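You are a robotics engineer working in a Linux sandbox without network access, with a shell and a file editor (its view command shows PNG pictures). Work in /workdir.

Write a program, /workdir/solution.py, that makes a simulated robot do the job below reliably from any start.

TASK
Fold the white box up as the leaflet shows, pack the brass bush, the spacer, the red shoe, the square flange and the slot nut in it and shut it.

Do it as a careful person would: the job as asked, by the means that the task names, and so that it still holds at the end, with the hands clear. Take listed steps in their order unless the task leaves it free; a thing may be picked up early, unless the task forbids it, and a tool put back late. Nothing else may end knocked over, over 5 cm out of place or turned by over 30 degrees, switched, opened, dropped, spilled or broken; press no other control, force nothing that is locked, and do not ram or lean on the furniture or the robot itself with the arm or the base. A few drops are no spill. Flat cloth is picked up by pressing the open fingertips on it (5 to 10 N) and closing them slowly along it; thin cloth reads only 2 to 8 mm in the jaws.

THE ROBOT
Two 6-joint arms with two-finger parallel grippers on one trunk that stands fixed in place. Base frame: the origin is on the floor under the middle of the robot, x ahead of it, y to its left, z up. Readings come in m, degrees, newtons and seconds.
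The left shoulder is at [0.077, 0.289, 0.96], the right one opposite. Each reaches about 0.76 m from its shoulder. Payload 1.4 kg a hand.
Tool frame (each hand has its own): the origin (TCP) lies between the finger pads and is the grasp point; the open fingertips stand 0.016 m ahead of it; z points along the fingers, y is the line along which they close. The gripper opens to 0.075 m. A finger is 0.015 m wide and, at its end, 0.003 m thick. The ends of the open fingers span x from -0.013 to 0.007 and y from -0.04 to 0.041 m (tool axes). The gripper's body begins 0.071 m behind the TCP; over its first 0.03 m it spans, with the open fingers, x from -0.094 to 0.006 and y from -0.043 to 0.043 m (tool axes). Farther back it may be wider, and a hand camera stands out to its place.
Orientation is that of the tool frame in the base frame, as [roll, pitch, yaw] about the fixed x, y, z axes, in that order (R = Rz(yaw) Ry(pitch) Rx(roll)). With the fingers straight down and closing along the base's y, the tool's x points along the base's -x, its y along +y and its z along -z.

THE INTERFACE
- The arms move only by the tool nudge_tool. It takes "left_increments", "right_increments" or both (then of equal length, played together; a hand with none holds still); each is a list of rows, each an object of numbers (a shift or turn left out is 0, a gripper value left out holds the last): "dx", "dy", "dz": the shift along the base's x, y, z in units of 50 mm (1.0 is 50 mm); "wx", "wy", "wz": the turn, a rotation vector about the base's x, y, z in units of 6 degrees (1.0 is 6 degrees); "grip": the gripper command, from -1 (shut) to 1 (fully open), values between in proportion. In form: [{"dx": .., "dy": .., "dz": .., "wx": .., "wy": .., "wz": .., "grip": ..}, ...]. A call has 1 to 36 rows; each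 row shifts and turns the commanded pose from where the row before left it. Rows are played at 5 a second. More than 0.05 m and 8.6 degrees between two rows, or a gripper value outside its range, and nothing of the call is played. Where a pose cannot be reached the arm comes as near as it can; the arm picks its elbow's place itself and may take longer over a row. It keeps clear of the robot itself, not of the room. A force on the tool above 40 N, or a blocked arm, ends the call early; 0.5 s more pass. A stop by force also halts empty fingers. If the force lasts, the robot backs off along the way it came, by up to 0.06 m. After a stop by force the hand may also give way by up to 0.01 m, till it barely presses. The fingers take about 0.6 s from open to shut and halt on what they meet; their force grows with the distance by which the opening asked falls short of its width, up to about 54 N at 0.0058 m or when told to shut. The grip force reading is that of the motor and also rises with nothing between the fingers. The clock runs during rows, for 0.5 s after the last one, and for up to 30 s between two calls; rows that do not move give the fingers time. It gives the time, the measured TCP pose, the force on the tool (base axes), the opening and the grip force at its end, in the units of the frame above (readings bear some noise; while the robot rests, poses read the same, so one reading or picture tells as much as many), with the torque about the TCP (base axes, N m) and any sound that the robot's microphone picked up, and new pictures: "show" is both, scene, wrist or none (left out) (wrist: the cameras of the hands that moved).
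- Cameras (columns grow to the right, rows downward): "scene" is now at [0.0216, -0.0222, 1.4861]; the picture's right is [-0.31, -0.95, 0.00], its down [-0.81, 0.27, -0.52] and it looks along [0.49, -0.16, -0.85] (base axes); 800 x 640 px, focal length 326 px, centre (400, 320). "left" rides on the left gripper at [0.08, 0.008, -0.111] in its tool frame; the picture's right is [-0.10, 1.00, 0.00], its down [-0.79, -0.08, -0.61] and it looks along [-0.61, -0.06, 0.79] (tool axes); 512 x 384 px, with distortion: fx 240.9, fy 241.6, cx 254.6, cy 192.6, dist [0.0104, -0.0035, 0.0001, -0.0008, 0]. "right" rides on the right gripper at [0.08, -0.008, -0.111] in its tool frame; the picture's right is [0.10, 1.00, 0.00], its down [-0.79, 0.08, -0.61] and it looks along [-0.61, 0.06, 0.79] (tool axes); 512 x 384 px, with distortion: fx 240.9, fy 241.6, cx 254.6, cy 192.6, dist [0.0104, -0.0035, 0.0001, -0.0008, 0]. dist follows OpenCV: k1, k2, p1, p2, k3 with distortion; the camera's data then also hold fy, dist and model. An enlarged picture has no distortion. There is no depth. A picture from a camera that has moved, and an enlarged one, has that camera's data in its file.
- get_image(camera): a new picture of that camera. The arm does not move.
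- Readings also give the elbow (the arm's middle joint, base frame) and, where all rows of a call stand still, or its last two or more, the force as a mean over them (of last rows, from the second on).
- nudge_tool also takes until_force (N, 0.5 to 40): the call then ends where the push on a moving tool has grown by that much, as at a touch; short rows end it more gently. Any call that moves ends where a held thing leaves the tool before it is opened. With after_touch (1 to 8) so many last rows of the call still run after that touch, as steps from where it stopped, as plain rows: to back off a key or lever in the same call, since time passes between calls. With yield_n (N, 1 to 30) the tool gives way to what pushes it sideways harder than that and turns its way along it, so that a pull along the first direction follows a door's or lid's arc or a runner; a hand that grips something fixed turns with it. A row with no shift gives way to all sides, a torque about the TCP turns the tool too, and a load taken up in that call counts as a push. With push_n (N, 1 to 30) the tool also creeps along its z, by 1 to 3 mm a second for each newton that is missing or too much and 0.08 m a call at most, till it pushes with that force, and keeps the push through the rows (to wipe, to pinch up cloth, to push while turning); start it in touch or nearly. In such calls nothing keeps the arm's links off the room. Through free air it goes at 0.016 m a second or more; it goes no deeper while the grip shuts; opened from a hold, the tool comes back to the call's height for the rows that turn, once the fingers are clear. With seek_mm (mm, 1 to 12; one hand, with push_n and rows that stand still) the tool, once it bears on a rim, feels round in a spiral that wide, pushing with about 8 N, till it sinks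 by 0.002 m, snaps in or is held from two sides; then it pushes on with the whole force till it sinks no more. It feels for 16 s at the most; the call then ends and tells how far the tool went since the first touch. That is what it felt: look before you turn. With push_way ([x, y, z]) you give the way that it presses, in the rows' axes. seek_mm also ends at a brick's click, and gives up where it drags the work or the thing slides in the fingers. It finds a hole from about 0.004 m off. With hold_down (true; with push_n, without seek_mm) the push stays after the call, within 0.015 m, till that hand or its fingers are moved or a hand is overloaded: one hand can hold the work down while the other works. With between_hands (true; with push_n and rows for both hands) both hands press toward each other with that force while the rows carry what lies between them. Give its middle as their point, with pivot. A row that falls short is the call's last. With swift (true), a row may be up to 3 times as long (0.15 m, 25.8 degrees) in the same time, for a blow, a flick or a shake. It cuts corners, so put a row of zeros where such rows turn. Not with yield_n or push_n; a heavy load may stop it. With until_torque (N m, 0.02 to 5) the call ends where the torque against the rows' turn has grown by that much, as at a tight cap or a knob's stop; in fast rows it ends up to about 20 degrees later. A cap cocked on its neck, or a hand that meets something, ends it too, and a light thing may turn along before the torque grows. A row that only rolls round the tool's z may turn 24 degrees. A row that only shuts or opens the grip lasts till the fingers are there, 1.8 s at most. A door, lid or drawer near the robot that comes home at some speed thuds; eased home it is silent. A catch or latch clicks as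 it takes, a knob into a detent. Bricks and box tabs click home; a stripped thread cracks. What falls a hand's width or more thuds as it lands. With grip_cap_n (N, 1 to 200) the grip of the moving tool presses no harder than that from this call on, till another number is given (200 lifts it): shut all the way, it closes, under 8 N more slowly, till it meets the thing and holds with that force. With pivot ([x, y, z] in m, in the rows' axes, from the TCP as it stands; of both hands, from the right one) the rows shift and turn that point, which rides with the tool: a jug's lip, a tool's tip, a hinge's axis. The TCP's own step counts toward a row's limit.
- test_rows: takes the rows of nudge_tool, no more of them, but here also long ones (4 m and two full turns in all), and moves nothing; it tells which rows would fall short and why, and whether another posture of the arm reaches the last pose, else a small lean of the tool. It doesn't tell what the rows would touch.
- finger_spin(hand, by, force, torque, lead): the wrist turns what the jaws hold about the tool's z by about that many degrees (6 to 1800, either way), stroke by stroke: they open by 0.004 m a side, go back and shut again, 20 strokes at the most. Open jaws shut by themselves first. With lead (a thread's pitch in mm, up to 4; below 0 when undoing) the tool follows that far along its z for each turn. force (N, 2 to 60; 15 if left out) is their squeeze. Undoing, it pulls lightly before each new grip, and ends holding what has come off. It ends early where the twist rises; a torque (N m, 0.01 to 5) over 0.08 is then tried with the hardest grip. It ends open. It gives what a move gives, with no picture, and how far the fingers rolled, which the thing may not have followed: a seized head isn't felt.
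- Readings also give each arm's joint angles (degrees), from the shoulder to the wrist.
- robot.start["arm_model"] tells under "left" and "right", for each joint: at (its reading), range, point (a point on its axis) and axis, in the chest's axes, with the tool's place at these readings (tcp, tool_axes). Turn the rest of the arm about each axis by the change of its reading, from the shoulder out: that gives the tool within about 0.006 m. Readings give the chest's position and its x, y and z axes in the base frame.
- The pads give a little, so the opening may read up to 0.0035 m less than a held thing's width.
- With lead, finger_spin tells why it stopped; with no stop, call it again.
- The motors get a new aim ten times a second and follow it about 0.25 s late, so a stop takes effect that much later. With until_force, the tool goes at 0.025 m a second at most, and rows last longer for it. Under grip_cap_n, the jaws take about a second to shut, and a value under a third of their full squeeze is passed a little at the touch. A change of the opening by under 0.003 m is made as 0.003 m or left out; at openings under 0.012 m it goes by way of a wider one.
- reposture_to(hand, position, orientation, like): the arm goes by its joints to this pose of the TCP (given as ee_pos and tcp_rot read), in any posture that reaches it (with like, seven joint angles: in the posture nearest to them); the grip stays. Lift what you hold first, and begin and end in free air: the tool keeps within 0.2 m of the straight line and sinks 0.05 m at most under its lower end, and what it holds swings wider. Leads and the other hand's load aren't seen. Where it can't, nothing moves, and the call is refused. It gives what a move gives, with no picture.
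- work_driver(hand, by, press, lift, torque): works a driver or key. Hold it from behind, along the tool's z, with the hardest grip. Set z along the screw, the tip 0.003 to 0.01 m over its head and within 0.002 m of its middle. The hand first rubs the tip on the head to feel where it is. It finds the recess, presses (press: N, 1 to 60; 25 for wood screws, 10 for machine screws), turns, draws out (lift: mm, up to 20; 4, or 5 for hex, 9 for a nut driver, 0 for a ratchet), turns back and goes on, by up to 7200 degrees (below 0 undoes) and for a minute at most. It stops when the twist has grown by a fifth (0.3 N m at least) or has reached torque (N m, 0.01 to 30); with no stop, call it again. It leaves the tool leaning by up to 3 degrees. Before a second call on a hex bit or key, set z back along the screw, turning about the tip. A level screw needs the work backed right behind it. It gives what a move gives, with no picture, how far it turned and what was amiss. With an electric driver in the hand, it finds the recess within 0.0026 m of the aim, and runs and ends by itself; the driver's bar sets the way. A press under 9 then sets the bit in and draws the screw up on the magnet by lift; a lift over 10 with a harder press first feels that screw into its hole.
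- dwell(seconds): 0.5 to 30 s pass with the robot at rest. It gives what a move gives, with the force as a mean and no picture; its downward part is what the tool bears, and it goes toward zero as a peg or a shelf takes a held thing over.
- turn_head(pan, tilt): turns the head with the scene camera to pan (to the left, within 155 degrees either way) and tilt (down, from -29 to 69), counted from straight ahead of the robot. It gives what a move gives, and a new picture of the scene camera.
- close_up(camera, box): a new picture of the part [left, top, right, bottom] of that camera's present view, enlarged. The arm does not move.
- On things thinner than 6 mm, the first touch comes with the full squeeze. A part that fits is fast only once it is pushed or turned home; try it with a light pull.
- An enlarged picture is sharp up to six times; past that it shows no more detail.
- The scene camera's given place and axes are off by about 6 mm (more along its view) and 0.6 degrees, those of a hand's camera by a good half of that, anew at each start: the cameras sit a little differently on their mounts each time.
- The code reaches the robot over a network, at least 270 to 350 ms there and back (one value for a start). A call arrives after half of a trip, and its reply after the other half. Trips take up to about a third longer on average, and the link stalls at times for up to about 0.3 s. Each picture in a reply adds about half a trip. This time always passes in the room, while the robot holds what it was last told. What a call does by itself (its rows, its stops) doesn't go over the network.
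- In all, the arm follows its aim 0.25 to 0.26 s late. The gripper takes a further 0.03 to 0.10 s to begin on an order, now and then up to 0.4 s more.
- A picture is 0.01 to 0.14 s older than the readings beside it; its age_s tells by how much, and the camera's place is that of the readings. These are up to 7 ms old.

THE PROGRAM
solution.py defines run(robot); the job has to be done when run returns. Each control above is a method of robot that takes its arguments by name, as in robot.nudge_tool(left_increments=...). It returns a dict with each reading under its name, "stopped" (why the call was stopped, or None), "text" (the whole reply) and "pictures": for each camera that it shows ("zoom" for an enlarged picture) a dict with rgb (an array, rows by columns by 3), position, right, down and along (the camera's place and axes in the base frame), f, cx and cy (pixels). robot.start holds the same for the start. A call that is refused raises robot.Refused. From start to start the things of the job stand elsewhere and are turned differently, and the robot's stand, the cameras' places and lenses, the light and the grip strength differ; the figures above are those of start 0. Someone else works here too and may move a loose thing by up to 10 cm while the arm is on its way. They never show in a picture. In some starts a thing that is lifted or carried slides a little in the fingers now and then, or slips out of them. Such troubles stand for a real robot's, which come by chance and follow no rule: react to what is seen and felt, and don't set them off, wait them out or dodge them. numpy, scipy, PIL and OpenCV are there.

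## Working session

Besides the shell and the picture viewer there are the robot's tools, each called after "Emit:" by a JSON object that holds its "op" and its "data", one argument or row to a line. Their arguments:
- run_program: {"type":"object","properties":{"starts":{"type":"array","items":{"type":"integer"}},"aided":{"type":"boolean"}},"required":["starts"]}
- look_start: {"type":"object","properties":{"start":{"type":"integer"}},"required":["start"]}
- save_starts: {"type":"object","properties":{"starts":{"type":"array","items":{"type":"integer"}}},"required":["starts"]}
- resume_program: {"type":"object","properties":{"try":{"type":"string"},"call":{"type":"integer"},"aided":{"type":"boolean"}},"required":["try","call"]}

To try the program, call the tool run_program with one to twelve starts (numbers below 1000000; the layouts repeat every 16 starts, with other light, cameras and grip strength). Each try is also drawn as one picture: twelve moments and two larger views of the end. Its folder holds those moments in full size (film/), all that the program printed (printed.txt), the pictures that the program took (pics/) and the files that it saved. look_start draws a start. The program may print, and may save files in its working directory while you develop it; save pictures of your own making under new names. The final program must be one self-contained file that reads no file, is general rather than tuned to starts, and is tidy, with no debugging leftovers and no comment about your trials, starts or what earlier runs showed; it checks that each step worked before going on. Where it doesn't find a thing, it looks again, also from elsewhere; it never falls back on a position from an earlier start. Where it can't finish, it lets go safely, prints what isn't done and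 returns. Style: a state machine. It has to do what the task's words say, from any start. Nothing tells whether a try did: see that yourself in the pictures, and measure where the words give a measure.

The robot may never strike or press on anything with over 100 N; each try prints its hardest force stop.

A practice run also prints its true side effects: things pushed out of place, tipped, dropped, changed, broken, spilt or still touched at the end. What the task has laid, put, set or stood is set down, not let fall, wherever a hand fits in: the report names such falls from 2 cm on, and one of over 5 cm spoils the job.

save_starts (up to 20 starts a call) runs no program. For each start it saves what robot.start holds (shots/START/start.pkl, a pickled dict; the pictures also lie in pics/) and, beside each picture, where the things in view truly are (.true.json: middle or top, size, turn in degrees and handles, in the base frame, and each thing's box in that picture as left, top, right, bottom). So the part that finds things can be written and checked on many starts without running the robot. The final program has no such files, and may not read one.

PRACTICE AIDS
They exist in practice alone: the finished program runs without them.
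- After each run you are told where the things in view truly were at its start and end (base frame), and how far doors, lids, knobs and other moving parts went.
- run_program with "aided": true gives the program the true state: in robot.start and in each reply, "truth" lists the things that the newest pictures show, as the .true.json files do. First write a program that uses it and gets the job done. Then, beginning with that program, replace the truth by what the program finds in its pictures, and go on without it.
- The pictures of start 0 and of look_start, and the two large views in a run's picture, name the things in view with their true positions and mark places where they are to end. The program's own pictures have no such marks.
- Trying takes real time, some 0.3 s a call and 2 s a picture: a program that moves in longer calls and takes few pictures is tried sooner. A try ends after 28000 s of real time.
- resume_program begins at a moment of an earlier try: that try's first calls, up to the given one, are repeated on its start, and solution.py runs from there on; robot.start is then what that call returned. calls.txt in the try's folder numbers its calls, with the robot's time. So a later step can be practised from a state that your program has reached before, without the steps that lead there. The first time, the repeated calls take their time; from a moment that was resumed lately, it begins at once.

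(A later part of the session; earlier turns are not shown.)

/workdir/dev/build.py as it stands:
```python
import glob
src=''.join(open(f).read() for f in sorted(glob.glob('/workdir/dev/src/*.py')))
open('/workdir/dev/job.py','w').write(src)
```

```bash
cd /workdir/dev; cat src/c_vision.py src/d_cell.py src/d_eyes.py harness.py
```

```text
# ------------------------------------------------------------------------------------------ vision

def project(camera, points):
    ray = (points - camera["position"]) @ np.c_[camera["right"], camera["down"], camera["along"]]
    depth = np.maximum(ray[..., 2], 1e-3)
    x, y = ray[..., 0] / depth, ray[..., 1] / depth
    if "dist" in camera:
        k1, k2, p1, p2 = camera["dist"][:4]
        r = np.minimum(x * x + y * y, 4)
        grow = 1 + k1 * r + k2 * r * r
        x, y = x * grow + 2 * p1 * x * y + p2 * (r + 2 * x * x), y * grow + p1 * (r + 2 * y * y) + 2 * p2 * x * y
    return np.stack([camera["cx"] - 0.5 + camera["f"] * x, camera["cy"] - 0.5 + camera.get("fy", camera["f"]) * y], -1)


def corrected(camera, correction, about):
    """The camera turned about a point by the first three numbers and shifted by the last three."""
    R = exp_rot(correction[:3])
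    return dict(camera, position=R @ (camera["position"] - about) + about + correction[3:],
                **{axis: R @ camera[axis] for axis in ("right", "down", "along")})


def sample(image, uv):
    return map_coordinates(image, [uv[..., 1], uv[..., 0]], order=1, mode="nearest")


def paint_hull(mask, camera, points):
    ahead = (points - camera["position"]) @ camera["along"] > 0.01
    if ahead.sum() > 2:
        hull = cv2.convexHull(np.clip(project(camera, points[ahead]), -2e4, 2e4).astype("i4"))
        cv2.fillConvexPoly(mask, hull, 1)


class View:
    """A picture with its camera's best known pose and a mask of what the robot itself hides."""

    def __init__(self, camera, hulls):
        self.camera = camera
        self.white = np.log(gaussian_filter(camera["rgb"][..., 2].astype("f4"), 0.7) + 12)
        hidden = np.zeros(self.white.shape, "u1")
        for hull in hulls:
            paint_hull(hidden, camera, hull)
        self.hidden = cv2.dilate(hidden, np.ones((15, 15), "u1"))
        self.hidden[:4] = self.hidden[-4:] = self.hidden[:, :4] = self.hidden[:, -4:] = 1

    def shows(self, uv):
        return sample(self.hidden, uv) == 0

    def rim(self, box, chosen, outward=0.0):
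        """Places of rim points on the faces that are turned to the camera, in the box frame."""
        R, t = (part[RIM_PANEL[chosen]] for part in box.frames())
        points = np.einsum("nij,nj->ni", R, RIM_POINT[chosen] + outward * RIM_NORMAL[chosen]) + t
        facing = np.sign(((box.local(self.camera["position"]) - points) * R[:, :, 2]).sum(1))
        return points + R[:, :, 2] * facing[:, None] * CARD / 2

    def outline(self, box):
        """The rim points at which white card should be seen to end."""
        eye, every = box.local(self.camera["position"]), np.arange(len(RIM_PANEL))
        points, beyond = self.rim(box, every), self.rim(box, every, 4.0)
        sight = eye - points
        distance = np.linalg.norm(sight, axis=1)
        in_view = (1 - box.covers(eye, points)) * distance < 4
        normal = box.frames()[0][RIM_PANEL, :, 2]
        broad = np.abs((sight * normal).sum(1)) > 0.12 * distance
        cut_shows = RIM_CUT & ((sight * (beyond - points)).sum(1) > 1.4 * distance)
        return every[in_view & broad & (cut_shows | np.isinf(box.covers(eye, beyond)))]

    def contrast(self, box, chosen, width, camera=None):
        """How much whiter the picture is inside than outside at each rim point; nan where it is hidden."""
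        inner, outer = (project(camera or self.camera, box.place(self.rim(box, chosen, outward)))
                        for outward in (-width, width))
        step = np.clip(sample(self.white, inner) - sample(self.white, outer), -0.3, 0.3) / 0.3
        return np.where(self.shows(inner) & self.shows(outer), step, np.nan)

    def edges(self, box, camera, reach):
        """The rim points that have an edge within reach (pixels), with that edge's place and normal."""
        chosen = self.outline(box)
        points, beyond = self.rim(box, chosen), self.rim(box, chosen, 1.0)
        along = np.cross(box.frames()[0][RIM_PANEL[chosen], :, 2], beyond - points)
        uv, uv_along, uv_beyond = (project(camera, box.place(p)) for p in (points, points + along, beyond))
        normal = (uv_along - uv)[:, ::-1] * (1, -1)
        normal *= np.sign(((uv_beyond - uv) * normal).sum(1, keepdims=True)) / (
            np.linalg.norm(normal, axis=1, keepdims=True) + 1e-9)
        offsets = np.arange(-reach - 1, reach + 1.01, 0.5)
        profile = sample(self.white, uv[:, None] + offsets[None, :, None] * normal[:, None])
        drop, offsets = profile[:, :-4] - profile[:, 4:], offsets[2:-2]
        peaks = (drop >= np.roll(drop, 1, 1)) & (drop >= np.roll(drop, -1, 1))
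        best = np.argmax(np.minimum(drop, 0.35) * np.exp(-0.5 * (offsets / reach) ** 2) * peaks, 1)
        best = best.clip(1, len(offsets) - 2)
        before, peak, after = (drop[np.arange(len(best)), best + k] for k in (-1, 0, 1))
        offset = offsets[best] + 0.25 * np.clip((before - after) / np.minimum(before - 2 * peak + after, -1e-6), -2, 2)
        found = self.shows(uv) & (peak > 0.08)
        return chosen[found], (uv + offset[:, None] * normal)[found], normal[found], self.shows(uv).sum()

    def fit(self, model, spread, coarse):
        """Fits numbers of known spread so that model(numbers) = (box, camera) matches the picture's edges.

        Returns the numbers, their information matrix and the share of the outline that matched.
        """
        numbers, width = np.zeros(len(spread)), spread / 2
        chosen, random = self.outline(model(numbers)[0])[::2], np.random.default_rng(0)
        for band in (12, 9, 6, 4) if coarse else ():
            tries = numbers + random.normal(size=(120, len(spread))) * width * (np.arange(120) > 0)[:, None]
            scores = [np.nansum(self.contrast(box, chosen, band, camera)) for box, camera in map(model, tries)]
            best = tries[np.argsort(scores)[-12:]]
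            numbers, width = best.mean(0), best.std(0) * 1.1
        for reach in (10, 8, 6, 4, 3, 2):
            chosen, target, normal, expected = self.edges(*model(numbers), reach)
            if len(chosen) < 30:
                return numbers, np.diag(spread ** -2), 0.0

            def misses(scaled):
                box, camera = model(scaled * spread)
                uv = project(camera, box.place(self.rim(box, chosen)))
                return np.r_[((uv - target) * normal).sum(1), scaled]

            result = least_squares(misses, numbers / spread, loss="cauchy", f_scale=reach / 4, max_nfev=8)
            numbers = result.x * spread
        jacobian = result.jac / spread
        return numbers, jacobian.T @ jacobian, (np.abs(result.fun[:len(chosen)]) < 1.2).sum() / expected


# ------------------------------------------------------------------------------------------ motion

class Cell:
    """The robot: moves along ways and pictures with corrected cameras."""

    def __init__(self, robot):
        self.robot = robot
        self.left, self.right = Arm("left", robot.start), Arm("right", robot.start)
        self.arms = self.left, self.right
        self.scene = robot.start["pictures"]["scene"]
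        self.scene_error = np.zeros(6)
        self.clicks = 0
        self.table = self.edge = self.line = None

    def other(self, arm):
        return self.right if arm is self.left else self.left

    def call(self, control, **arguments):
        try:
            reply = getattr(self.robot, control)(**arguments)
        except self.robot.Refused as refusal:
            raise Setback(f"{control} was refused: {refusal}") from None
        self.clicks += str(reply.get("heard")).count("click")
        if "left_ee_pos" in reply:
            for arm in self.arms:
                arm.update(reply)
        return reply

    def plan(self, courses, step, swing):
        """Commands that take the arms through their ways on straight lines, step (mm) or swing (degrees) at a time."""
        commands, joints = [], {arm: arm.q for arm in courses}
        for number in range(len(next(iter(courses.values())))):
            legs = {arm: ([arm.aim, *ways][number], ways[number]) for arm, ways in courses.items()}
            count = int(0.98 + max(max(0.5, 1000 * np.linalg.norm(goal.p - start.p) / step,
                                       np.degrees(np.linalg.norm(log_rot(goal.R @ start.R.T))) / swing,
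                                       np.linalg.norm((goal.load - start.load)[:3]) / 5) for start, goal in legs.values()))
            for share in np.arange(1, count + 1) / count:
                commands.append({})
                for arm, (start, goal) in legs.items():
                    order, joints[arm], room = arm.order(between(start, goal, share), joints[arm])
                    if room < 0:
                        raise Setback(f"the {arm.name} arm cannot reach far enough")
                    commands[-1][arm] = Way(*order, goal.gap)
        return commands

    def play(self, commands, holding=False, **options):
        """Sends commands as rows. Card that springs out of the jaws ends a call; the rest is then sent anew."""
        while commands:
            last = {arm: Way(*arm.command) for arm in commands[0]}
            rows, owners = {arm: [] for arm in last}, []
            for number, command in enumerate(commands[:30]):
                deltas = {arm: np.r_[(way.p - last[arm].p) / 0.05, np.degrees(log_rot(way.R @ last[arm].R.T)) / 6]
                          for arm, way in command.items()}
                parts = int(1.02 + max(max(np.linalg.norm(delta[:3]), np.linalg.norm(delta[3:]) / 1.4)
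                                       for delta in deltas.values()))
                if len(owners) + parts > 36:
                    break
                for arm, way in command.items():
                    row = dict(zip(("dx", "dy", "dz", "wx", "wy", "wz"), map(float, deltas[arm] / parts)))
                    if way.gap is not None:
                        row["grip"] = float(np.clip(2 * way.gap / OPEN - 1, -1, 1))
                    rows[arm] += [row] * parts
                owners, last = owners + [number] * parts, command
            resting = {arm: (arm.read, arm.command) for arm in self.arms if arm not in rows}
            reply = self.call("nudge_tool", **{arm.name + "_increments": rows[arm] for arm in rows}, **options)
            trouble = reply["stopped"] or "".join(re.findall(r".*(?:reach|commanded pose).*", reply["text"]))
            if not trouble:
                for arm, way in last.items():
                    arm.command = way[:2]
                commands = commands[owners[-1] + 1:]
                continue
            for arm in rows:
                arm.yield_command()
            for holder, (read, pressing) in resting.items():
                holder.command = read
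                self.play([{holder: Way(*pressing)}] * 2)
            self.left.adrift = self.right.adrift = True
            row = re.search(r"row (\d+).*left the tool", trouble)
            if not row:
                raise Setback(f"a move was stopped ({trouble})")
            if holding:
                raise Slip("what the jaws held has slipped out")
            commands = commands[owners[int(row[1]) - 1]:]

    def anchor(self, arm):
        """A stop leaves the commanded pose known only roughly; this sets it anew, in free air."""
        p, R = arm.command
        self.call("reposture_to", hand=arm.name, position=p.tolist(), like=np.insert(arm.q, 2, 0).tolist(),
                  orientation=Rotation.from_matrix(R).as_euler("xyz", degrees=True).tolist())
        arm.adrift = False

    def move(self, arm, ways, step=30, swing=7, rest=0, along=None, **options):
        """Takes an arm through ways, and the other arm at the same time through the ways given as along."""
        courses = {arm: ways, self.other(arm): along} if along else {arm: ways}
        commands = self.plan(courses, step, swing)
        self.play(commands + commands[-1:] * rest, **options)
        for moved, course in courses.items():
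            moved.aim = course[-1]._replace(gap=None)
            if not moved.aim.load.any() and np.linalg.norm(moved.read[0] - moved.command[0]) > 0.04:
                moved.yield_command()
                moved.adrift = True
                raise Setback(f"the {moved.name} hand has not followed its command")

    def travel(self, arm, goal, **options):
        """Swings the joints evenly to a way in free air, high over what stands beyond the yellow line."""
        def heights(way):
            points = way.p + np.vstack(hand_hulls(OPEN)) @ way.R.T / 1000
            beyond = self.line is not None and points[:, 1].max() > self.line + 0.01 and points[:, 0].max() > self.edge + 0.2
            return points[:, 2].min(), self.table + 0.15 if beyond else 0

        _, end, room = arm.order(goal)
        if room < 0:
            raise Setback(f"the {arm.name} arm cannot reach far enough")
        begin, ways = arm.order(arm.aim, arm.q)[1], []
        count = int(np.abs(end - begin).max() / 8) + 1
        for share in np.arange(1, count) / count:
            q = begin + share * (end - begin)
            way = arm.way_at(q, goal.gap)
            low, needed = heights(way)
            dip = max((1 - share) * heights(arm.aim)[0] + share * heights(goal)[0], needed) - low
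            raised = arm.above(way, 1000 * dip) if dip > 0.002 else way
            ways.append(raised if arm.order(raised, q)[2] > 0 else way)
        self.move(arm, [*ways, goal], step=40, swing=8, **options)
        if arm.adrift:
            self.anchor(arm)
        else:
            arm.trim = np.clip(arm.trim + 0.2 * (goal.p - arm.pose().p), -0.006, 0.006)

    def rise(self, arm, height):
        """Takes the load off, then lifts the hand by some millimetres."""
        eased = [arm.aim._replace(load=np.zeros(6))] * 2 if arm.aim.load.any() else []
        self.move(arm, [*eased, arm.above(arm.aim, height)])

    def park(self, arm):
        """Swings the arm out to its side, where it hides nothing from the scene camera."""
        aside = Way(*arm.chain(vec(-45, 0, 95, 72, 90, 0))[:2])
        if np.linalg.norm(arm.aim.p - aside.p) > 0.03:
            self.travel(arm, aside)

    def hulls(self):
        """Convex pieces of both arms in the base frame."""
        cube, pieces = corners(*[(-0.045, 0.045)] * 3), []
        for arm in self.arms:
            hand, joints = arm.pose(), arm.chain(arm.q)[2]
            pieces += [hand.p + hull @ hand.R.T / 1000 for hull in hand_hulls(arm.gap)]
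            pieces += [np.vstack([a + cube, b + cube]) for a, b in zip(joints[1:-1], joints[2:])]
        return pieces

    def hand_view(self, arm):
        camera = self.call("get_image", camera=arm.name)["pictures"][arm.name]
        own, hulls = 9 * self.arms.index(arm), self.hulls()
        return View(corrected(camera, arm.basis(arm.q) @ arm.errors, arm.read[0]),
                    hulls[own:own + 3] + hulls[9 - own:18 - own])

    def scene_view(self, middle=None, radius=0.0):
        """A new picture of the scene camera, or of its part round a point."""
        if middle is None:
            camera = self.call("get_image", camera="scene")["pictures"]["scene"]
        else:
            half = self.scene["f"] * radius / np.linalg.norm(middle - self.scene["position"])
            u, v = project(self.scene, middle)
            window = [float(edge) for edge in (u - half, v - 0.8 * half, u + half, v + 0.8 * half)]
            camera = self.call("close_up", camera="scene", box=window)["pictures"]["zoom"]
        return View(corrected(camera, self.scene_error, self.scene["position"]), self.hulls())

    def face(self, point):
        """Turns the head to a point."""
        ray = point - self.scene["position"]
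        pan, down = np.degrees([np.arctan2(ray[1], ray[0]), np.arctan2(-ray[2], np.hypot(*ray[:2]))])
        self.scene = self.call("turn_head", pan=float(pan), tilt=float(min(down, 69)))["pictures"]["scene"]


# ---------------------------------------------------------------------------------------- looking

class Eyes(Cell):
    """Keeps track of the box and the parts."""

    def __init__(self, robot):
        super().__init__(robot)
        self.box, self.parts, self.measured = None, {}, False

    def check_hand(self, arm):
        view, hand, known = self.hand_view(arm), arm.pose().p, len(arm.lessons)
        spread = np.repeat([0.08, 0.02], 3) / min(1 + known, 5)
        correction, information, match = view.fit(
            lambda numbers: (self.box, corrected(view.camera, numbers, hand)), spread, known < 4)
        if match > 0.6:
            doubt = 4 * np.linalg.inv(information) + np.diag(np.repeat([0.002, 0.0007], 3) ** 2)
            weight = np.linalg.cholesky(np.linalg.inv(doubt)).T
            arm.learn(weight @ arm.basis(arm.q), weight @ correction)
        return correction, match
"""Development harness: checkpoints, truth log, optional truth in place of vision."""
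import sys,pickle,os,traceback,time
sys.path.insert(0,'/workdir/dev')
exec(open('/workdir/dev/build.py').read())
import job
from job import *
np.set_printoptions(precision=1,suppress=True,linewidth=200)
TRUE={'front wall':'front','wall top':'top','inner wall':'inner','back wall':'back','lid':'lid','left side':'far','right side':'near','left front ear':'far front ear','right front ear':'near front ear','left back ear':'far back ear','right back ear':'near back ear','left lid wing':'far wing','right lid wing':'near wing','lid flap':'tuck'}
SHORT={'far front ear':'fF','near front ear':'nF','far back ear':'fB','near back ear':'nB','far wing':'fW','near wing':'nW'}
KNOWN={'time_s','stopped','text','pictures','truth','heard','chest position','chest axes','head pan, tilt'}
class Tap:
    def __init__(s,robot,n=0): s.r=robot; s.n=n; s.start=robot.start; s.Refused=robot.Refused; s.T={}; s.last=robot.start; s.shots=[]; s.calls=[]; s.sounds=''; s.note(robot.start)
    def note(s,r):
        s.now={x['name'].replace('white box ',''):x for x in r.get('truth') or []}; s.T.update(s.now)
    def __getattr__(s,k):
        def f(**a):
            r=getattr(s.r,k)(**a); s.n+=1; s.note(r); s.sounds+=str(r.get('heard') or '')+(' STOP:'+r['stopped'][11:70] if r.get('stopped') else '')
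            if 'left_ee_pos' in r: s.last=r
            odd=[x for x in r if x not in KNOWN and not x.startswith(('left_','right_')) and 'allow' not in x and 'stops so' not in x and r[x]] 
            if odd: s.sounds+=' KEYS:'+str({x:str(r[x])[:200] for x in odd})
            s.calls.append((k,a,r['text']))
            return r
        return f
LOG=None
LAYOUT={}
exec(open('/workdir/dev/layout.py').read())
def log(*a): print(*a,file=LOG,flush=True)
class Dev(Job):
    truthful=True; table=.74; lost=.095
    def angles(s,fresh=True):
        T=s.robot.now if fresh else s.robot.T
        return {TRUE.get(n,n):t['now'] for n,t in T.items() if 'now' in t}
    def true_box(s):
        T=s.robot.T; b=T['white box']; yaw=wrap(b['yaw']-180); now=s.robot.now
        P=[(PANELS[TRUE[n]].hinge[:2]*([1,1]),np.array(now[n]['pivot'][:2])) for n in('front wall','back wall','left side','right side') if n in now]
        if len(P)>1:
            a=np.array([p for p,_ in P]); c=np.array([p for _,p in P])*1000; a0=a-a.mean(0); c0=c-c.mean(0)
            y=np.degrees(np.arctan2((a0[:,0]*c0[:,1]-a0[:,1]*c0[:,0]).sum(),(a0*c0).sum())); yaw=yaw+np.clip(y-yaw,-.5,.5)*.7
        return Box(*b['centre'][:2],yaw,.74,{**dict.fromkeys(PANELS,0.),**s.angles(False)})
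    def brief(s):
        T=s.robot.now; o=''
        if 'white box' in T and s.box: b=T['white box']; d=s.box.local(np.array(b['centre'])).round().astype(int); y=wrap(b['yaw']-180-s.box.yaw); o=(f"box{d} {y:.0f}" if abs(d).max()>1 or abs(y)>1 else '')+(f" tilt{b['tilt']}" if b['tilt'] else '')
        A=s.angles(); old=s.__dict__.setdefault('seen',{})
        o+=' '+' '.join(f'{SHORT.get(n,n)}={v:.0f}' for n,v in A.items() if abs(v-old.get(n,0))>.7)
        old.update({n:v for n,v in A.items() if abs(v-old.get(n,0))>.7})
        return o
    def play(s,commands,**k):
        f=sys._getframe(1)
        if f.f_code.co_name=='move': f=f.f_back
        name=f.f_code.co_name; n=s.fine.get(name,999)
        def show(arm):
            p=arm.pose(); J=arm.chain(arm.q)[3]; fl=J@(arm.FLEX*arm.torques()); p=Way(p.p-fl[:3],exp_rot(-fl[3:])@p.R); b=s.box or Box(0,0,0,.74); snd=s.robot.sounds; s.robot.sounds=''
            tips=sorted([b.local(p.p+p.R@fingertip(p.R,y*arm.gap/2)/1000).round().astype(int) for y in((-1,1) if arm.gap>8 else (0,))],key=lambda t:t[2])
            log(s.robot.n,f'{name}:{f.f_lineno}',arm.name[0],*tips,f"g{arm.gap:.1f}"+(f"/{s.robot.last[arm.name+'_grip_force']:.0f}" if 0.5<arm.gap<74 else ''),'F',(arm.effort()@b.R).round().astype(int),f"ft{np.linalg.norm(s.robot.last[arm.name+'_ft_force']):.0f}",s.brief(),snd,f'APART {s.apart():.0f}'*int(s.apart()<20))
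            if name in s.probe: s.err(arm)
        for i in range(0,len(commands),n):
            try: super().play(commands[i:i+n],**k)
            finally:
                if not(name in('travel','rise') and s.quiet):
                    if s.film and s.box and name in s.film: s.peek()
                    [show(a) for a in commands[0] if f.f_code.co_name!='play']
            if any(np.linalg.norm(a.read[0]-a.command[0])>s.lost for a in commands[0]): raise RuntimeError('lost command')
    def anchor(s,arm):
        lag=lambda:np.r_[1000*(arm.read[0]-arm.command[0]),np.degrees(log_rot(arm.read[1]@arm.command[1].T))]
        a=lag(); t=s.robot.last['time_s']; super().anchor(arm); log(s.robot.n,'anchor',arm.name,a,lag(),round(s.robot.last['time_s']-t,1))
    def apart(s):
        H=s.hulls(); axes=np.vstack([np.eye(3),s.left.pose().R.T,s.right.pose().R.T]).T
        return 1000*min(np.maximum((a@axes).min(0)-(b@axes).max(0),(b@axes).min(0)-(a@axes).max(0)).max() for a in H[:5] for b in H[9:14])
    def err(s,arm):
        v=s.hand_view(arm); h=arm.pose(); b=s.true_box()
        x,i,m=v.fit(lambda n:(b,corrected(v.camera,n,h.p+h.R@[0,0,.016])),np.repeat([.03,.008],3),False)
        log('   err',np.degrees(x[:3]),x[3:]*1000@b.R,round(m,2),'sd',1000*np.sqrt(np.diag(np.linalg.inv(i)))[3:])
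    def peek(s,r=.17):
        s.scene_view(s.box.place(vec(*s.focus)),r)
    def keep(s,kind,v):
        s.robot.shots.append(dict(n=s.robot.n,kind=kind,cam=v.camera,hidden=v.hidden,T=dict(s.robot.T),now=list(s.robot.now),box=s.box and (s.box.origin,s.box.yaw,dict(s.box.angles))))
    def locate(s,arm=None):
        if not s.truthful:
            r=super().locate(arm); log(s.robot.n,'locate',s.box.origin*1000,round(s.box.yaw,1),s.brief()); return r
        v=s.hand_view(arm) if arm else s.scene_view(s.box.place(vec(0,-50,0)) if s.box else vec(.45,-.25,.74),.3 if s.box else .45)
        s.keep(arm.name if arm else 'scene',v); b=s.true_box()
        b.angles={**(s.box.angles if s.box else b.angles),**s.angles()}
        s.box=b; log(s.robot.n,'locate',b.origin*1000,round(b.yaw,1),s.brief())
    def find_table(s):
        s.table=.74; s.face(vec(.45,-.1,.74)); s.locate(); s.edge,s.line=LAYOUT[int(os.getcwd().split('start')[-1])%16]
    def true_part(s,name):
        t=s.robot.T[name]; return Spot(vec(*t['centre'][:2],t['foot_top_z'][0]),t['yaw'])
    def find_parts(s):
        v=s.scene_view(); s.keep('parts',v); s.parts={n:s.true_part(n) for n in PARTS}
    def find_part(s,name,arm):
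        v=s.hand_view(arm); s.keep(name,v); s.parts[name]=s.true_part(name); return s.parts[name]
    def posture(s,arm,options,needs):
        o=super().posture(arm,options,needs); m=arm.margin(needs(o))
        if m<10: log('   posture',sys._getframe(1).f_code.co_name,[i for i,x in enumerate(options) if x is o],round(m))
        return o
    def route(s,name,targets):
        t=time.time(); r=super().route(name,targets); log('route',name,r and (r[0].name,r[1],r[2],round(r[3]),round(r[5])),round(time.time()-t,1)); return r
    def check_hand(s,arm):
        x,m=super().check_hand(arm); log(s.robot.n,'hand',arm.name[0],np.degrees(x[:3]),x[3:]*1000,round(m,2)); return x,m
def run(robot,resume=None,stop=None,film=(),focus=(0,30,20),truthful=True,quiet=True,goal=(.44,-.12,2),cls=None,edge=.35,fine={},probe=(),most=999,state=None,setbacks=2):
    global LOG
    LOG=open('log.txt','w'); saves={}; cls=cls or Dev; count=0
    if resume:
        saves=pickle.load(open(f'/workdir/runs/{resume[0]}/saves.pkl','rb')); saves={k:v for k,v in saves.items() if k<=resume[1]}
        name,blob=saves[resume[1]]; j=cls.__new__(cls); j.__dict__.update(pickle.loads(blob)); T=j.robot; j.robot=Tap(robot,resume[1]); j.robot.T={**T,**j.robot.T}
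    else:
        j=cls(Tap(robot)); name='survey'
    [a.__dict__.setdefault('lessons',a.__dict__.get('views')) for a in j.arms]; j.__dict__.setdefault('table',.74); [a.__dict__.setdefault('vigour',1.) for a in j.arms]
    name=state or name; j.__dict__.setdefault('clicks',0); [a.__dict__.setdefault('adrift',True) for a in j.arms]; j.fine=fine; j.probe=probe; j.film,j.focus,j.truthful,j.quiet=film,focus,truthful,quiet
    try:
        while name:
            saves[j.robot.n]=(name,pickle.dumps({**{k:v for k,v in j.__dict__.items() if not callable(v)},'robot':j.robot.T})); log('==',name,j.robot.n,j.robot.last.get('time_s')); count+=1
            if count>most: break
            if name==stop: break
            try: nxt=getattr(j,name)(); name=nxt and nxt.__name__
            except Setback as e:
                log('SETBACK',e); print('SETBACK',name,str(e)[:90]); setbacks-=1; name=setbacks>=0 and 'recover'
    except Exception: log(traceback.format_exc()); print('EXCEPTION')
    finally:
        if j.box: j.peek(); log('end',j.angles())
        pickle.dump(saves,open('saves.pkl','wb')); pickle.dump(j.robot.shots,open('shots.pkl','wb')); pickle.dump(j.robot.calls,open('calls.pkl','wb'))
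```

```bash
cd /workdir/dev; cat src/e_job.py
```

```text
# ------------------------------------------------------------------------------------------ skills

class Hands(Eyes):
    """What the hands can do to the box and the parts."""

    carried = goal = None

    def off_place(self, slack):
        x, y, _ = self.box.origin - self.goal.origin
        return max(-x / 0.008, x / 0.015, abs(y) / 0.015, abs(self.box.yaw - self.goal.yaw) / 4) > slack

    def posture(self, arm, options, needs):
        """The first of the options for which the arm easily reaches all ways that needs(option) gives."""
        margins = []
        for option in options:
            margins.append(arm.margin(needs(option)))
            if margins[-1] > 12:
                return option
        if max(margins) < 0:
            raise Setback(f"the {arm.name} arm cannot reach the box")
        return options[int(np.argmax(margins))]

    def inward(self, arm, lean):
        """Jaws across the box, fingers leaning from the arm's own end of the box toward its middle."""
        own = Y if arm is self.left else -Y
        return tilt(-own, lean) @ hanging(own)

    def approach(self, arm, way):
        """Travels to a way over the box and looks at the box from there."""
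        self.travel(arm, way, rest=2, grip_cap_n=200)
        self.locate(arm)

    def calibrate(self, arm, spots):
        """Learns the arm's errors from hand camera pictures of the blank, taken at (x, y, z, orientation)."""
        for *point, R in spots:
            way = self.box.way(vec(*point), R, fingertip(R), gap=OPEN)
            if arm.margin([way]) > 3:
                self.travel(arm, way, rest=2)
                self.check_hand(arm)
        self.park(arm)

    def touch(self, arm, way, heights, y=0.0):
        """Lowers a fingertip through heights and on to the card, till the arm bears on it; learns the height there."""
        step = arm.give(way(CARD), 7)
        ways = [way(height) for height in heights]
        for depth in 1.6 * step - 1.5 + np.clip(step, 1.2, 3) * np.arange(6):
            self.move(arm, [*ways, way(CARD - depth)], rest=1)
            ways = []
            if arm.effort()[2] < -10 * arm.vigour:
                return arm.feel(self.table + CARD / 1000, y)
        raise Setback(f"the {arm.name} hand does not find the card")

    def hold(self, arm, x, y, push=18):
        """Pins the card to the table with the shut fingers."""
        def way(R, height, push=0):
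            return self.box.way(vec(x, y, height), R, fingertip(R), -push * Z, 0)

        options = [tilt(X, ahead) @ self.inward(arm, lean) for lean in (43, 35) for ahead in (0, 12, 24)]
        R = self.posture(arm, options, lambda R: [way(R, 0), way(R, 90)])
        self.approach(arm, way(R, 90))
        deep = way(R, CARD - max(arm.give(way(R, CARD), 9), 4))
        self.move(arm, [way(R, 15), way(R, 8), deep, deep, way(R, CARD - 1, push)])
        if push > 10:
            arm.feel(self.table + CARD / 1000)

    def clamp(self):
        """Holds the box by pinching the front wall with the left hand, one finger standing on the floor."""
        def way(R, height, gap, push=0):
            return self.box.way(vec(0, 78, height), R, fingertip(R), -push * Z, gap)

        arm = self.left
        R = self.posture(arm, [ahead(lean) for lean in (18, 26, 34)], lambda R: [way(R, 0, 0), way(R, 90, 0)])
        self.approach(arm, way(R, 90, 36))
        self.move(arm, [way(R, 35, 36), way(R, 30, 24), way(R, 10, 24), way(R, 8, 0)], rest=4, grip_cap_n=10)
        if not 6 < arm.gap < 14:
            raise Setback("the front wall is not in the jaws")
        self.move(arm, [way(R, CARD - 1, 0, 3), way(R, CARD - 1, 0, 16)])

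    def unclamp(self):
        arm = self.left
        self.move(arm, [arm.aim._replace(gap=24, load=np.zeros(6))], rest=3, grip_cap_n=200)
        self.move(arm, [Way(arm.aim.p + self.box.R @ step / 1000, arm.aim.R) for step in (vec(0, 2, 58), vec(0, 110, 85))])

    def drag(self, pivot, shift, spin):
        """Draws the blank along with the right fingertips: by a shift, and by a turn about one of its points."""
        def way(R, share, height=CARD - 0.3, push=0, pull=0):
            box, soon = (self.box.moved(pivot, part * shift, part * spin) for part in (share, share + 0.01))
            spot = vec(0, -240 if spin else -100, height)
            force = pull * unit(soon.place(spot) - box.place(spot)) @ box.R - push * Z
            return box.way(spot, R, fingertip(R), force, 0)

        arm = self.right
        options = [turn(Z, heading) @ ahead(lean) for lean in (0, 14, 28) for heading in (0, 25, -25)]
        R = self.posture(arm, options, lambda R: [way(R, share, height) for share in (0, 1) for height in (0, 70)])
        self.travel(arm, way(R, 0, 70))
        self.touch(arm, functools.partial(way, R, 0), (15, 8))
        self.move(arm, [way(R, 0, push=15)] + [way(R, share, push=15, pull=8) for share in np.linspace(0, 1, 9)],
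                  step=10, rest=2)
        self.move(arm, [way(R, 1, push=15)], rest=1)
        self.rise(arm, 70)

    def rocking(self, flap, R, behind, rock, gap, push=17, height=CARD - 0.3, jaws=None, brace=0):
        """The way at which one finger stands behind a crease and the hand is rocked so that the other is lifted."""
        rocked, foot = tilt(flap.out, rock) @ R, flap.hinge * (1, 1, 0) - behind * flap.out + height * Z
        tip = fingertip(rocked, -np.sign(R[:, 1] @ flap.out) * gap / 2)
        return self.box.way(foot, rocked, tip, -push * Z - brace * flap.out, jaws)

    def curl(self, arm, flap, R, angle):
        """Bends a flap farther with one hand, by one stroke.

        One finger stands on the card behind the crease and the other is drawn against the flap. The hand
        rocks on the standing finger, which lifts the flap by its edge. A flap that is steep enough slides
        on the finger, and the closing jaws take it over.
        """
        length = flap.length
        outer, overhangs = np.sign(R[:, 1] @ flap.out), self.box.place(flap.hinge + length * flap.out)[0] < self.edge - 0.005
        rock = min(angle - 55, 12) if angle > 55 else -6 if overhangs else -4
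        behind = min(OPEN * cos(rock) - 6 - length * cos(angle), flap.room)
        way = functools.partial(self.rocking, flap, R, behind)
        most = min(40, 30 + 2 * angle, np.degrees(np.arcsin(min((length - 14) / behind, 1))))
        most = next((rock for rock in np.arange(most, 14, -3) if arm.margin([way(rock, 60), way(rock, 30)]) > 2), 14)
        self.touch(arm, lambda height: way(rock, OPEN, 0, height, OPEN), (length * sin(angle) + 25, 14, 8), -outer * OPEN / 2)
        self.move(arm, [way(rock, OPEN)], rest=1)
        foot, free = (self.box.local(arm.finger(side * OPEN / 2)) for side in (-outer, outer))
        rock, behind = max(rock, np.degrees((free - foot)[2] / OPEN)) + 0.5, (flap.hinge - foot) @ flap.out
        push = 17 + np.clip(arm.give(way(rock, OPEN), 10) - 5, 0, 4)
        way = functools.partial(self.rocking, flap, R, behind, brace=flap.brace, push=push)
        contact, least = length * sin(angle - rock) - behind * sin(rock), max(behind - length + 12, 16)
        touch = min(behind * cos(rock) + length * cos(angle - rock), OPEN)
        with contextlib.suppress(Slip):
            self.move(arm, [way(rock, touch)] * 3 + [way(rock, touch, jaws=touch - (7 if angle < 45 else 3))], rest=3,
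                      grip_cap_n=11 if angle < 15 or angle > 35 and flap.brace > 1 else 8)
            span = arm.gap - length * cos(angle - rock) if angle < 45 else behind
            rocks = np.linspace(rock, most, 8)[1:]
            lifts = np.minimum((contact + span * sin(rocks)) / length, 1)
            gaps = np.maximum(span * cos(rocks) + length * np.sqrt(1 - lifts ** 2), least)
            stroke = list(zip(rocks, gaps))
            if lifts[-1] > 0.85:
                stroke += [(most, gap) for gap in np.linspace(gaps[-1], least, 5)[1:]]
            stroke = stroke[:1] + [(rock, gap) for rock, gap in stroke[1:] if flap.press
                                   or gap > span * cos(rock) + length * cos(flap.peak - rock)]
            rock, gap = stroke[-1]
            self.move(arm, [way(*step, jaws=step[1] - 6) for step in stroke], rest=1, holding=True)
            if flap.press and not flap.brace > 1 and behind > 2 - length * cos(flap.peak) and arm.gap < least + 6:
                point = flap.hinge + (length - 12) * (cos(flap.peak) * flap.out + sin(flap.peak) * Z) + CARD / 2 * Z
                self.move(arm, [self.box.way(point, R, fingertip(R, outer * gap / 2), -flap.press * Z)], rest=2, swing=5)
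                self.move(arm, [way(rock, gap, push=10, brace=0)], swing=5)
        way = functools.partial(way, brace=0)
        self.move(arm, [way(rock, opening, push=8, jaws=opening) for opening in np.arange(OPEN, arm.gap - 1, -12)[::-1]]
                  + [way(rock, OPEN, push=0, jaws=OPEN), way(rock / 2, OPEN, push=0, height=length + 10)], grip_cap_n=200)

    def sweep(self, arm, flap, R, first):
        """Takes a flap whose edge is up over to its peak with one finger: first by its edge, then by its back."""
        hinge, out, length, R = flap.hinge, flap.out, flap.length, tilt(flap.out, -8) @ R
        under, start = np.clip(length * sin(first) - 4, 3, 14), max(first - 10, 0)

        def way(angle, push=0, clear=0, height=0):
            along, behind = cos(angle) * out + sin(angle) * Z, sin(angle) * out - cos(angle) * Z
            point = hinge + length * along - under * Z if angle < 90 else (
                hinge + (length - np.interp(angle, (100, 150), (13, 7))) * along)
            against = out if angle < 90 else behind
            point = np.maximum(point + CARD / 2 * behind + clear * against, (-np.inf, -np.inf, -1.5)) + height * Z
            return self.box.way(point, R, fingertip(R, np.sign(R[:, 1] @ out) * OPEN / 2), -push * against, OPEN)

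        self.move(arm, [way(start, 0, 6 + first / 8, height) for height in (35, 9, 1.5, 0)])
        self.move(arm, [way(angle, 5) for angle in (start, *np.arange(start, flap.peak, 12))], step=15, rest=1)
        self.move(arm, [way(flap.peak, flap.press)], rest=2)
        self.move(arm, [way(angle, 0, 4) for angle in np.linspace(flap.peak - 10, set_after(flap.peak) - 15, 6)])
        self.rise(arm, 50)

    def prise(self, arm, R):
        """Of the two creases beside the top strip either may have given way; this makes sure of the lower one.

        The jaws lift the strip by the foot of the standing inner wall, then clamp both as one and bend them over.
        """
        way = functools.partial(self.rocking, FLAPS["top"], R)
        self.approach(arm, arm.above(way(11, 0, 66, 0, jaws=66), 75))
        self.move(arm, [way(11, 0, 66, 0, 9, 66)] + [way(11, 0, gap, 0, 8, gap) for gap in (56, 46, 36, 26, 26)])
        self.touch(arm, lambda height: way(11, 0, 26, 0, height), (), -np.sign(R[1, 1]) * 13)
        self.move(arm, [way(11, 0, 26, 20), way(11, 0, 19, 20, jaws=0, brace=4)], rest=4, grip_cap_n=24)
        self.move(arm, [way(11, rock, arm.gap, 20, brace=4) for rock in (6, 12, 18, 24)], rest=2)
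        self.move(arm, [way(1.5, 24, CARD, 12, jaws=0)], rest=3, grip_cap_n=200)
        self.move(arm, [way(1.5, 37, CARD, 12)], rest=2)
        self.move(arm, [way(1.5, 15, CARD, 5), way(1.5, 0, CARD, 0, 6)] + [way(14, 0, 60, 0, 8, 60)] * 2)
        self.rise(arm, 65)

    def bend(self, arm, name, stroke, options, done):
        """Works on a flap, stroke by stroke, until done() holds."""
        def way(R, rock, height):
            return self.box.way(flap.hinge + height * Z, tilt(flap.out, rock) @ R, fingertip(R), gap=OPEN)

        flap = FLAPS[name]
        R = self.posture(arm, options, lambda R: [way(R, -8, 0), way(R, 26, 15)])
        for _ in range(8):
            if done():
                return R
            self.approach(arm, arm.above(way(R, 0, 0), 75))
            if self.off_place(3):
                raise Setback("the box has left its place")
            if not done():
                stroke(arm, flap, R, self.box.slope(name))
        raise Setback(f"the {name} does not stay bent")

    def is_set(self, name, slack=0):
        """Whether a flap keeps the angle that it needs; of a side, the ears must have given way as well."""
        ears = [abs(self.box.angles[f"{name} {end} ear"]) for end in ("front", "back") if name in SIDES]
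        return self.box.slope(name) > FLAPS[name].enough - slack and (not ears or max(ears) > 27 - slack)

    def fold_ear(self, arm, side, end, peak):
        """Takes an ear round, first with the outer finger, then with the inner one, and pinches it against its side."""
        name, lean = f"{side} {end} ear", self.box.angles[side]
        outward, hinge, flat = PANELS[side].out, PANELS[name].hinge, PANELS[name].out
        root = hinge + 16 * (cos(lean) * outward + sin(lean) * Z)
        inward = cos(lean) * Z - sin(lean) * outward

        def way(R, angle, finger, clear=0, height=0, radius=37):
            along, behind = cos(angle) * flat + sin(angle) * inward, sin(angle) * flat - cos(angle) * inward
            point, gap = root + radius * along + (clear + 3 + 4 * sin(angle)) * behind, 50 if finger > 0 else 70
            point[2] = root[2] + height
            return self.box.way(point, R, fingertip(R, finger * np.sign(R[:, 1] @ outward) * gap / 2), gap=gap)

        def pinch(R, gap):
            return self.box.way(root - 34 * flat - max(gap - 6, 0) / 2 * outward, R, fingertip(R), gap=gap)

        def upright(R, height, away=0):
            point = height * Z + (85 + away) * outward + 45 * flat
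            return self.box.way(point, R, fingertip(R, np.sign(R[:, 1] @ outward) * 35), gap=70)

        first = self.box.angles[name]
        options = [tilt(-outward, tip) @ self.inward(arm, lean) for tip in (6, 0, -6) for lean in (40, 30, 45)]
        R = self.posture(arm, options, lambda R: [way(R, first, 1, 18, 65), way(R, first, 1, 18), pinch(R, 0),
                                                  way(R, 15, -1, radius=70), way(R, 90, -1, 10, 65)])
        self.approach(arm, way(R, first, 1, 18, 65))
        self.move(arm, [way(R, first, 1, 18)] * 2 + [way(R, angle, 1) for angle in np.linspace(first, 105, 9)]
                  + [way(R, 70, 1), way(R, 20, 1, radius=70)], step=15)
        self.move(arm, [way(R, 15, -1, radius=70)] + [way(R, angle, -1) for angle in range(35, 141, 15)], step=15)
        self.move(arm, [pinch(R, CARD + 40 * np.tan(np.radians(180 - peak)))], rest=4)
        self.move(arm, [way(R, angle, -1) for angle in (150, 135, 120, 100, 75)])
        self.rise(arm, 55)
        self.move(arm, [upright(R, 71, 25), upright(R, 36, 25), upright(R, 36), upright(R, 36), upright(R, 36, 25)])
        self.rise(arm, 45)
        self.box.angles[name] = set_after(peak)

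    def on_lid(self, R, swing, reach, gap=0, push=0, away=0, backing=0):
        """The way at which the right hand's front finger pushes the lid, which has swung up this far with the back."""
        along, behind, back = turn(-X, swing) @ -Y, turn(-X, swing) @ -Z, min(swing, 90)
        edge = PANELS["back"].hinge + WALL * (sin(back) * Z - cos(back) * Y) + LID * along + 2 * behind
        point = edge - (LID - reach) * turn(-X, max(swing, 73)) @ -Y - away * Y
        point[2] = max(point[2], 8)
        way = self.box.way(point, R, fingertip(R, gap / 2 + 2), -push * behind, gap)
        return way._replace(load=way.load + self.box.way(point, R, fingertip(R, -gap / 2), backing * Y).load)

    def route(self, name, targets):
        """An arm and a grip that can take a part to the first possible of the targets, or None.

        A target is a place and the headings that the hand may have there.
        """
        part, spot, edges = PARTS[name], self.parts[name], self.box.edges()
        others = np.vstack([self.box.place(edges[edges[:, 2] > 8]), vec(self.edge, self.line, self.table) + NEIGHBOURS,
                            *(crown(other, at) for other, at in self.parts.items() if other != name)])

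        def best(arm, place, headings, lean, gap, room):
            ways = {heading: grip(place, heading, lean, min(gap, OPEN)) for heading in headings}
            scores = {heading: min(clearance(way, others) - room, 8) for heading, way in ways.items()}
            scores = {heading: min(score, arm.margin([ways[heading], arm.above(ways[heading], 70)]) - 3)
                      for heading, score in scores.items() if score > 0}
            return max((heading for heading in scores if scores[heading] > 0), key=scores.get, default=None)

        @functools.cache
        def taking(arm, lean, across):
            ray = spot.p - arm.points[0]
            radial = np.degrees(np.arctan2(ray[1], ray[0]))
            headings = radial + vec(0, 25, -25, 50, -50, 75, -75) if part.round else (
                radial + wrap(spot.yaw + across - radial, 180) + vec(0, 180, -180))
            return best(arm, spot.p, headings, lean, part.span(across) + 22, 2)

        for (place, headings), lean, across, arm in itertools.product(
                targets, (21, 28, 35, 41, 47), (0,) if part.round else (0, 90), self.arms):
            heading = taking(arm, lean, across)
            if heading is not None:
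                final = best(arm, place, headings, lean, part.span(across) + 8, -1)
                if final is not None:
                    return arm, lean, across, heading, place, final
        return None

    def transfer(self, name, targets):
        """Moves a part to one of the targets; false if none can be reached."""
        route = self.route(name, targets)
        if not route:
            return False
        arm, lean, across, heading, place, final = route
        part, before = PARTS[name], self.parts[name]
        wide = min(part.span(across) + 22, OPEN)
        self.travel(arm, arm.above(grip(before.p, heading, lean, wide), 70), rest=2, grip_cap_n=200)
        for height in (28, 0):
            spot = self.find_part(name, arm)
            if np.linalg.norm(spot.p - before.p) > 0.025:
                raise Setback(f"the {name} has been moved")
            taking = grip(spot.p, heading + (0 if part.round else wrap(spot.yaw - before.yaw, 90)), lean, wide)
            self.move(arm, [arm.above(taking, height + 25), arm.above(taking, height)], step=15, rest=2)
        self.move(arm, [taking._replace(gap=0)], rest=4)
        if arm.gap < 10:
            raise Setback(f"the {name} is not in the jaws")
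        self.carried = arm, taking._replace(gap=None)
        self.move(arm, [arm.above(self.carried[1], 64)], holding=True)
        laying = grip(place, final, lean, None)
        self.travel(arm, arm.above(laying, 64), holding=True)
        self.set_down(arm, laying)
        self.parts[name] = Spot(place, final - across)
        return True

    def set_down(self, arm, way):
        self.move(arm, [arm.above(way, 30), arm.above(way, -1)], step=15, rest=2, holding=True)
        self.carried = None
        self.move(arm, [arm.aim._replace(gap=arm.gap + 10)], rest=3)
        self.rise(arm, 70)

    def let_go(self):
        """Puts back a part that is still in the jaws, opens the hands and lifts them clear."""
        if self.carried:
            (arm, way), self.carried = self.carried, None
            if arm.gap > 10:
                self.rise(arm, max(1000 * (way.p - arm.aim.p)[2] + 64, 5))
                self.travel(arm, arm.above(way, 64))
                self.set_down(arm, way)
        for arm in self.arms:
            height = 1000 * (arm.aim.p[2] - self.table)
            if height < 150:
                self.move(arm, [arm.aim._replace(gap=arm.gap + 14, load=np.zeros(6))], rest=2, grip_cap_n=200)
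                self.rise(arm, max(120 - height, 40))

    def set_aside(self, names, places):
        """Moves one of these parts to the first of the places that is free."""
        for name in names:
            free = [place for place in places if all(
                np.linalg.norm((place - at.p)[:2]) > 0.006 + (PARTS[name].length + PARTS[other].length) / 1900
                for other, at in self.parts.items() if other != name)]
            if self.transfer(name, [(place, (0, -20, 20, -40)) for place in free]):
                return
        raise Setback(f"no hand can move the {names[0]}")
```

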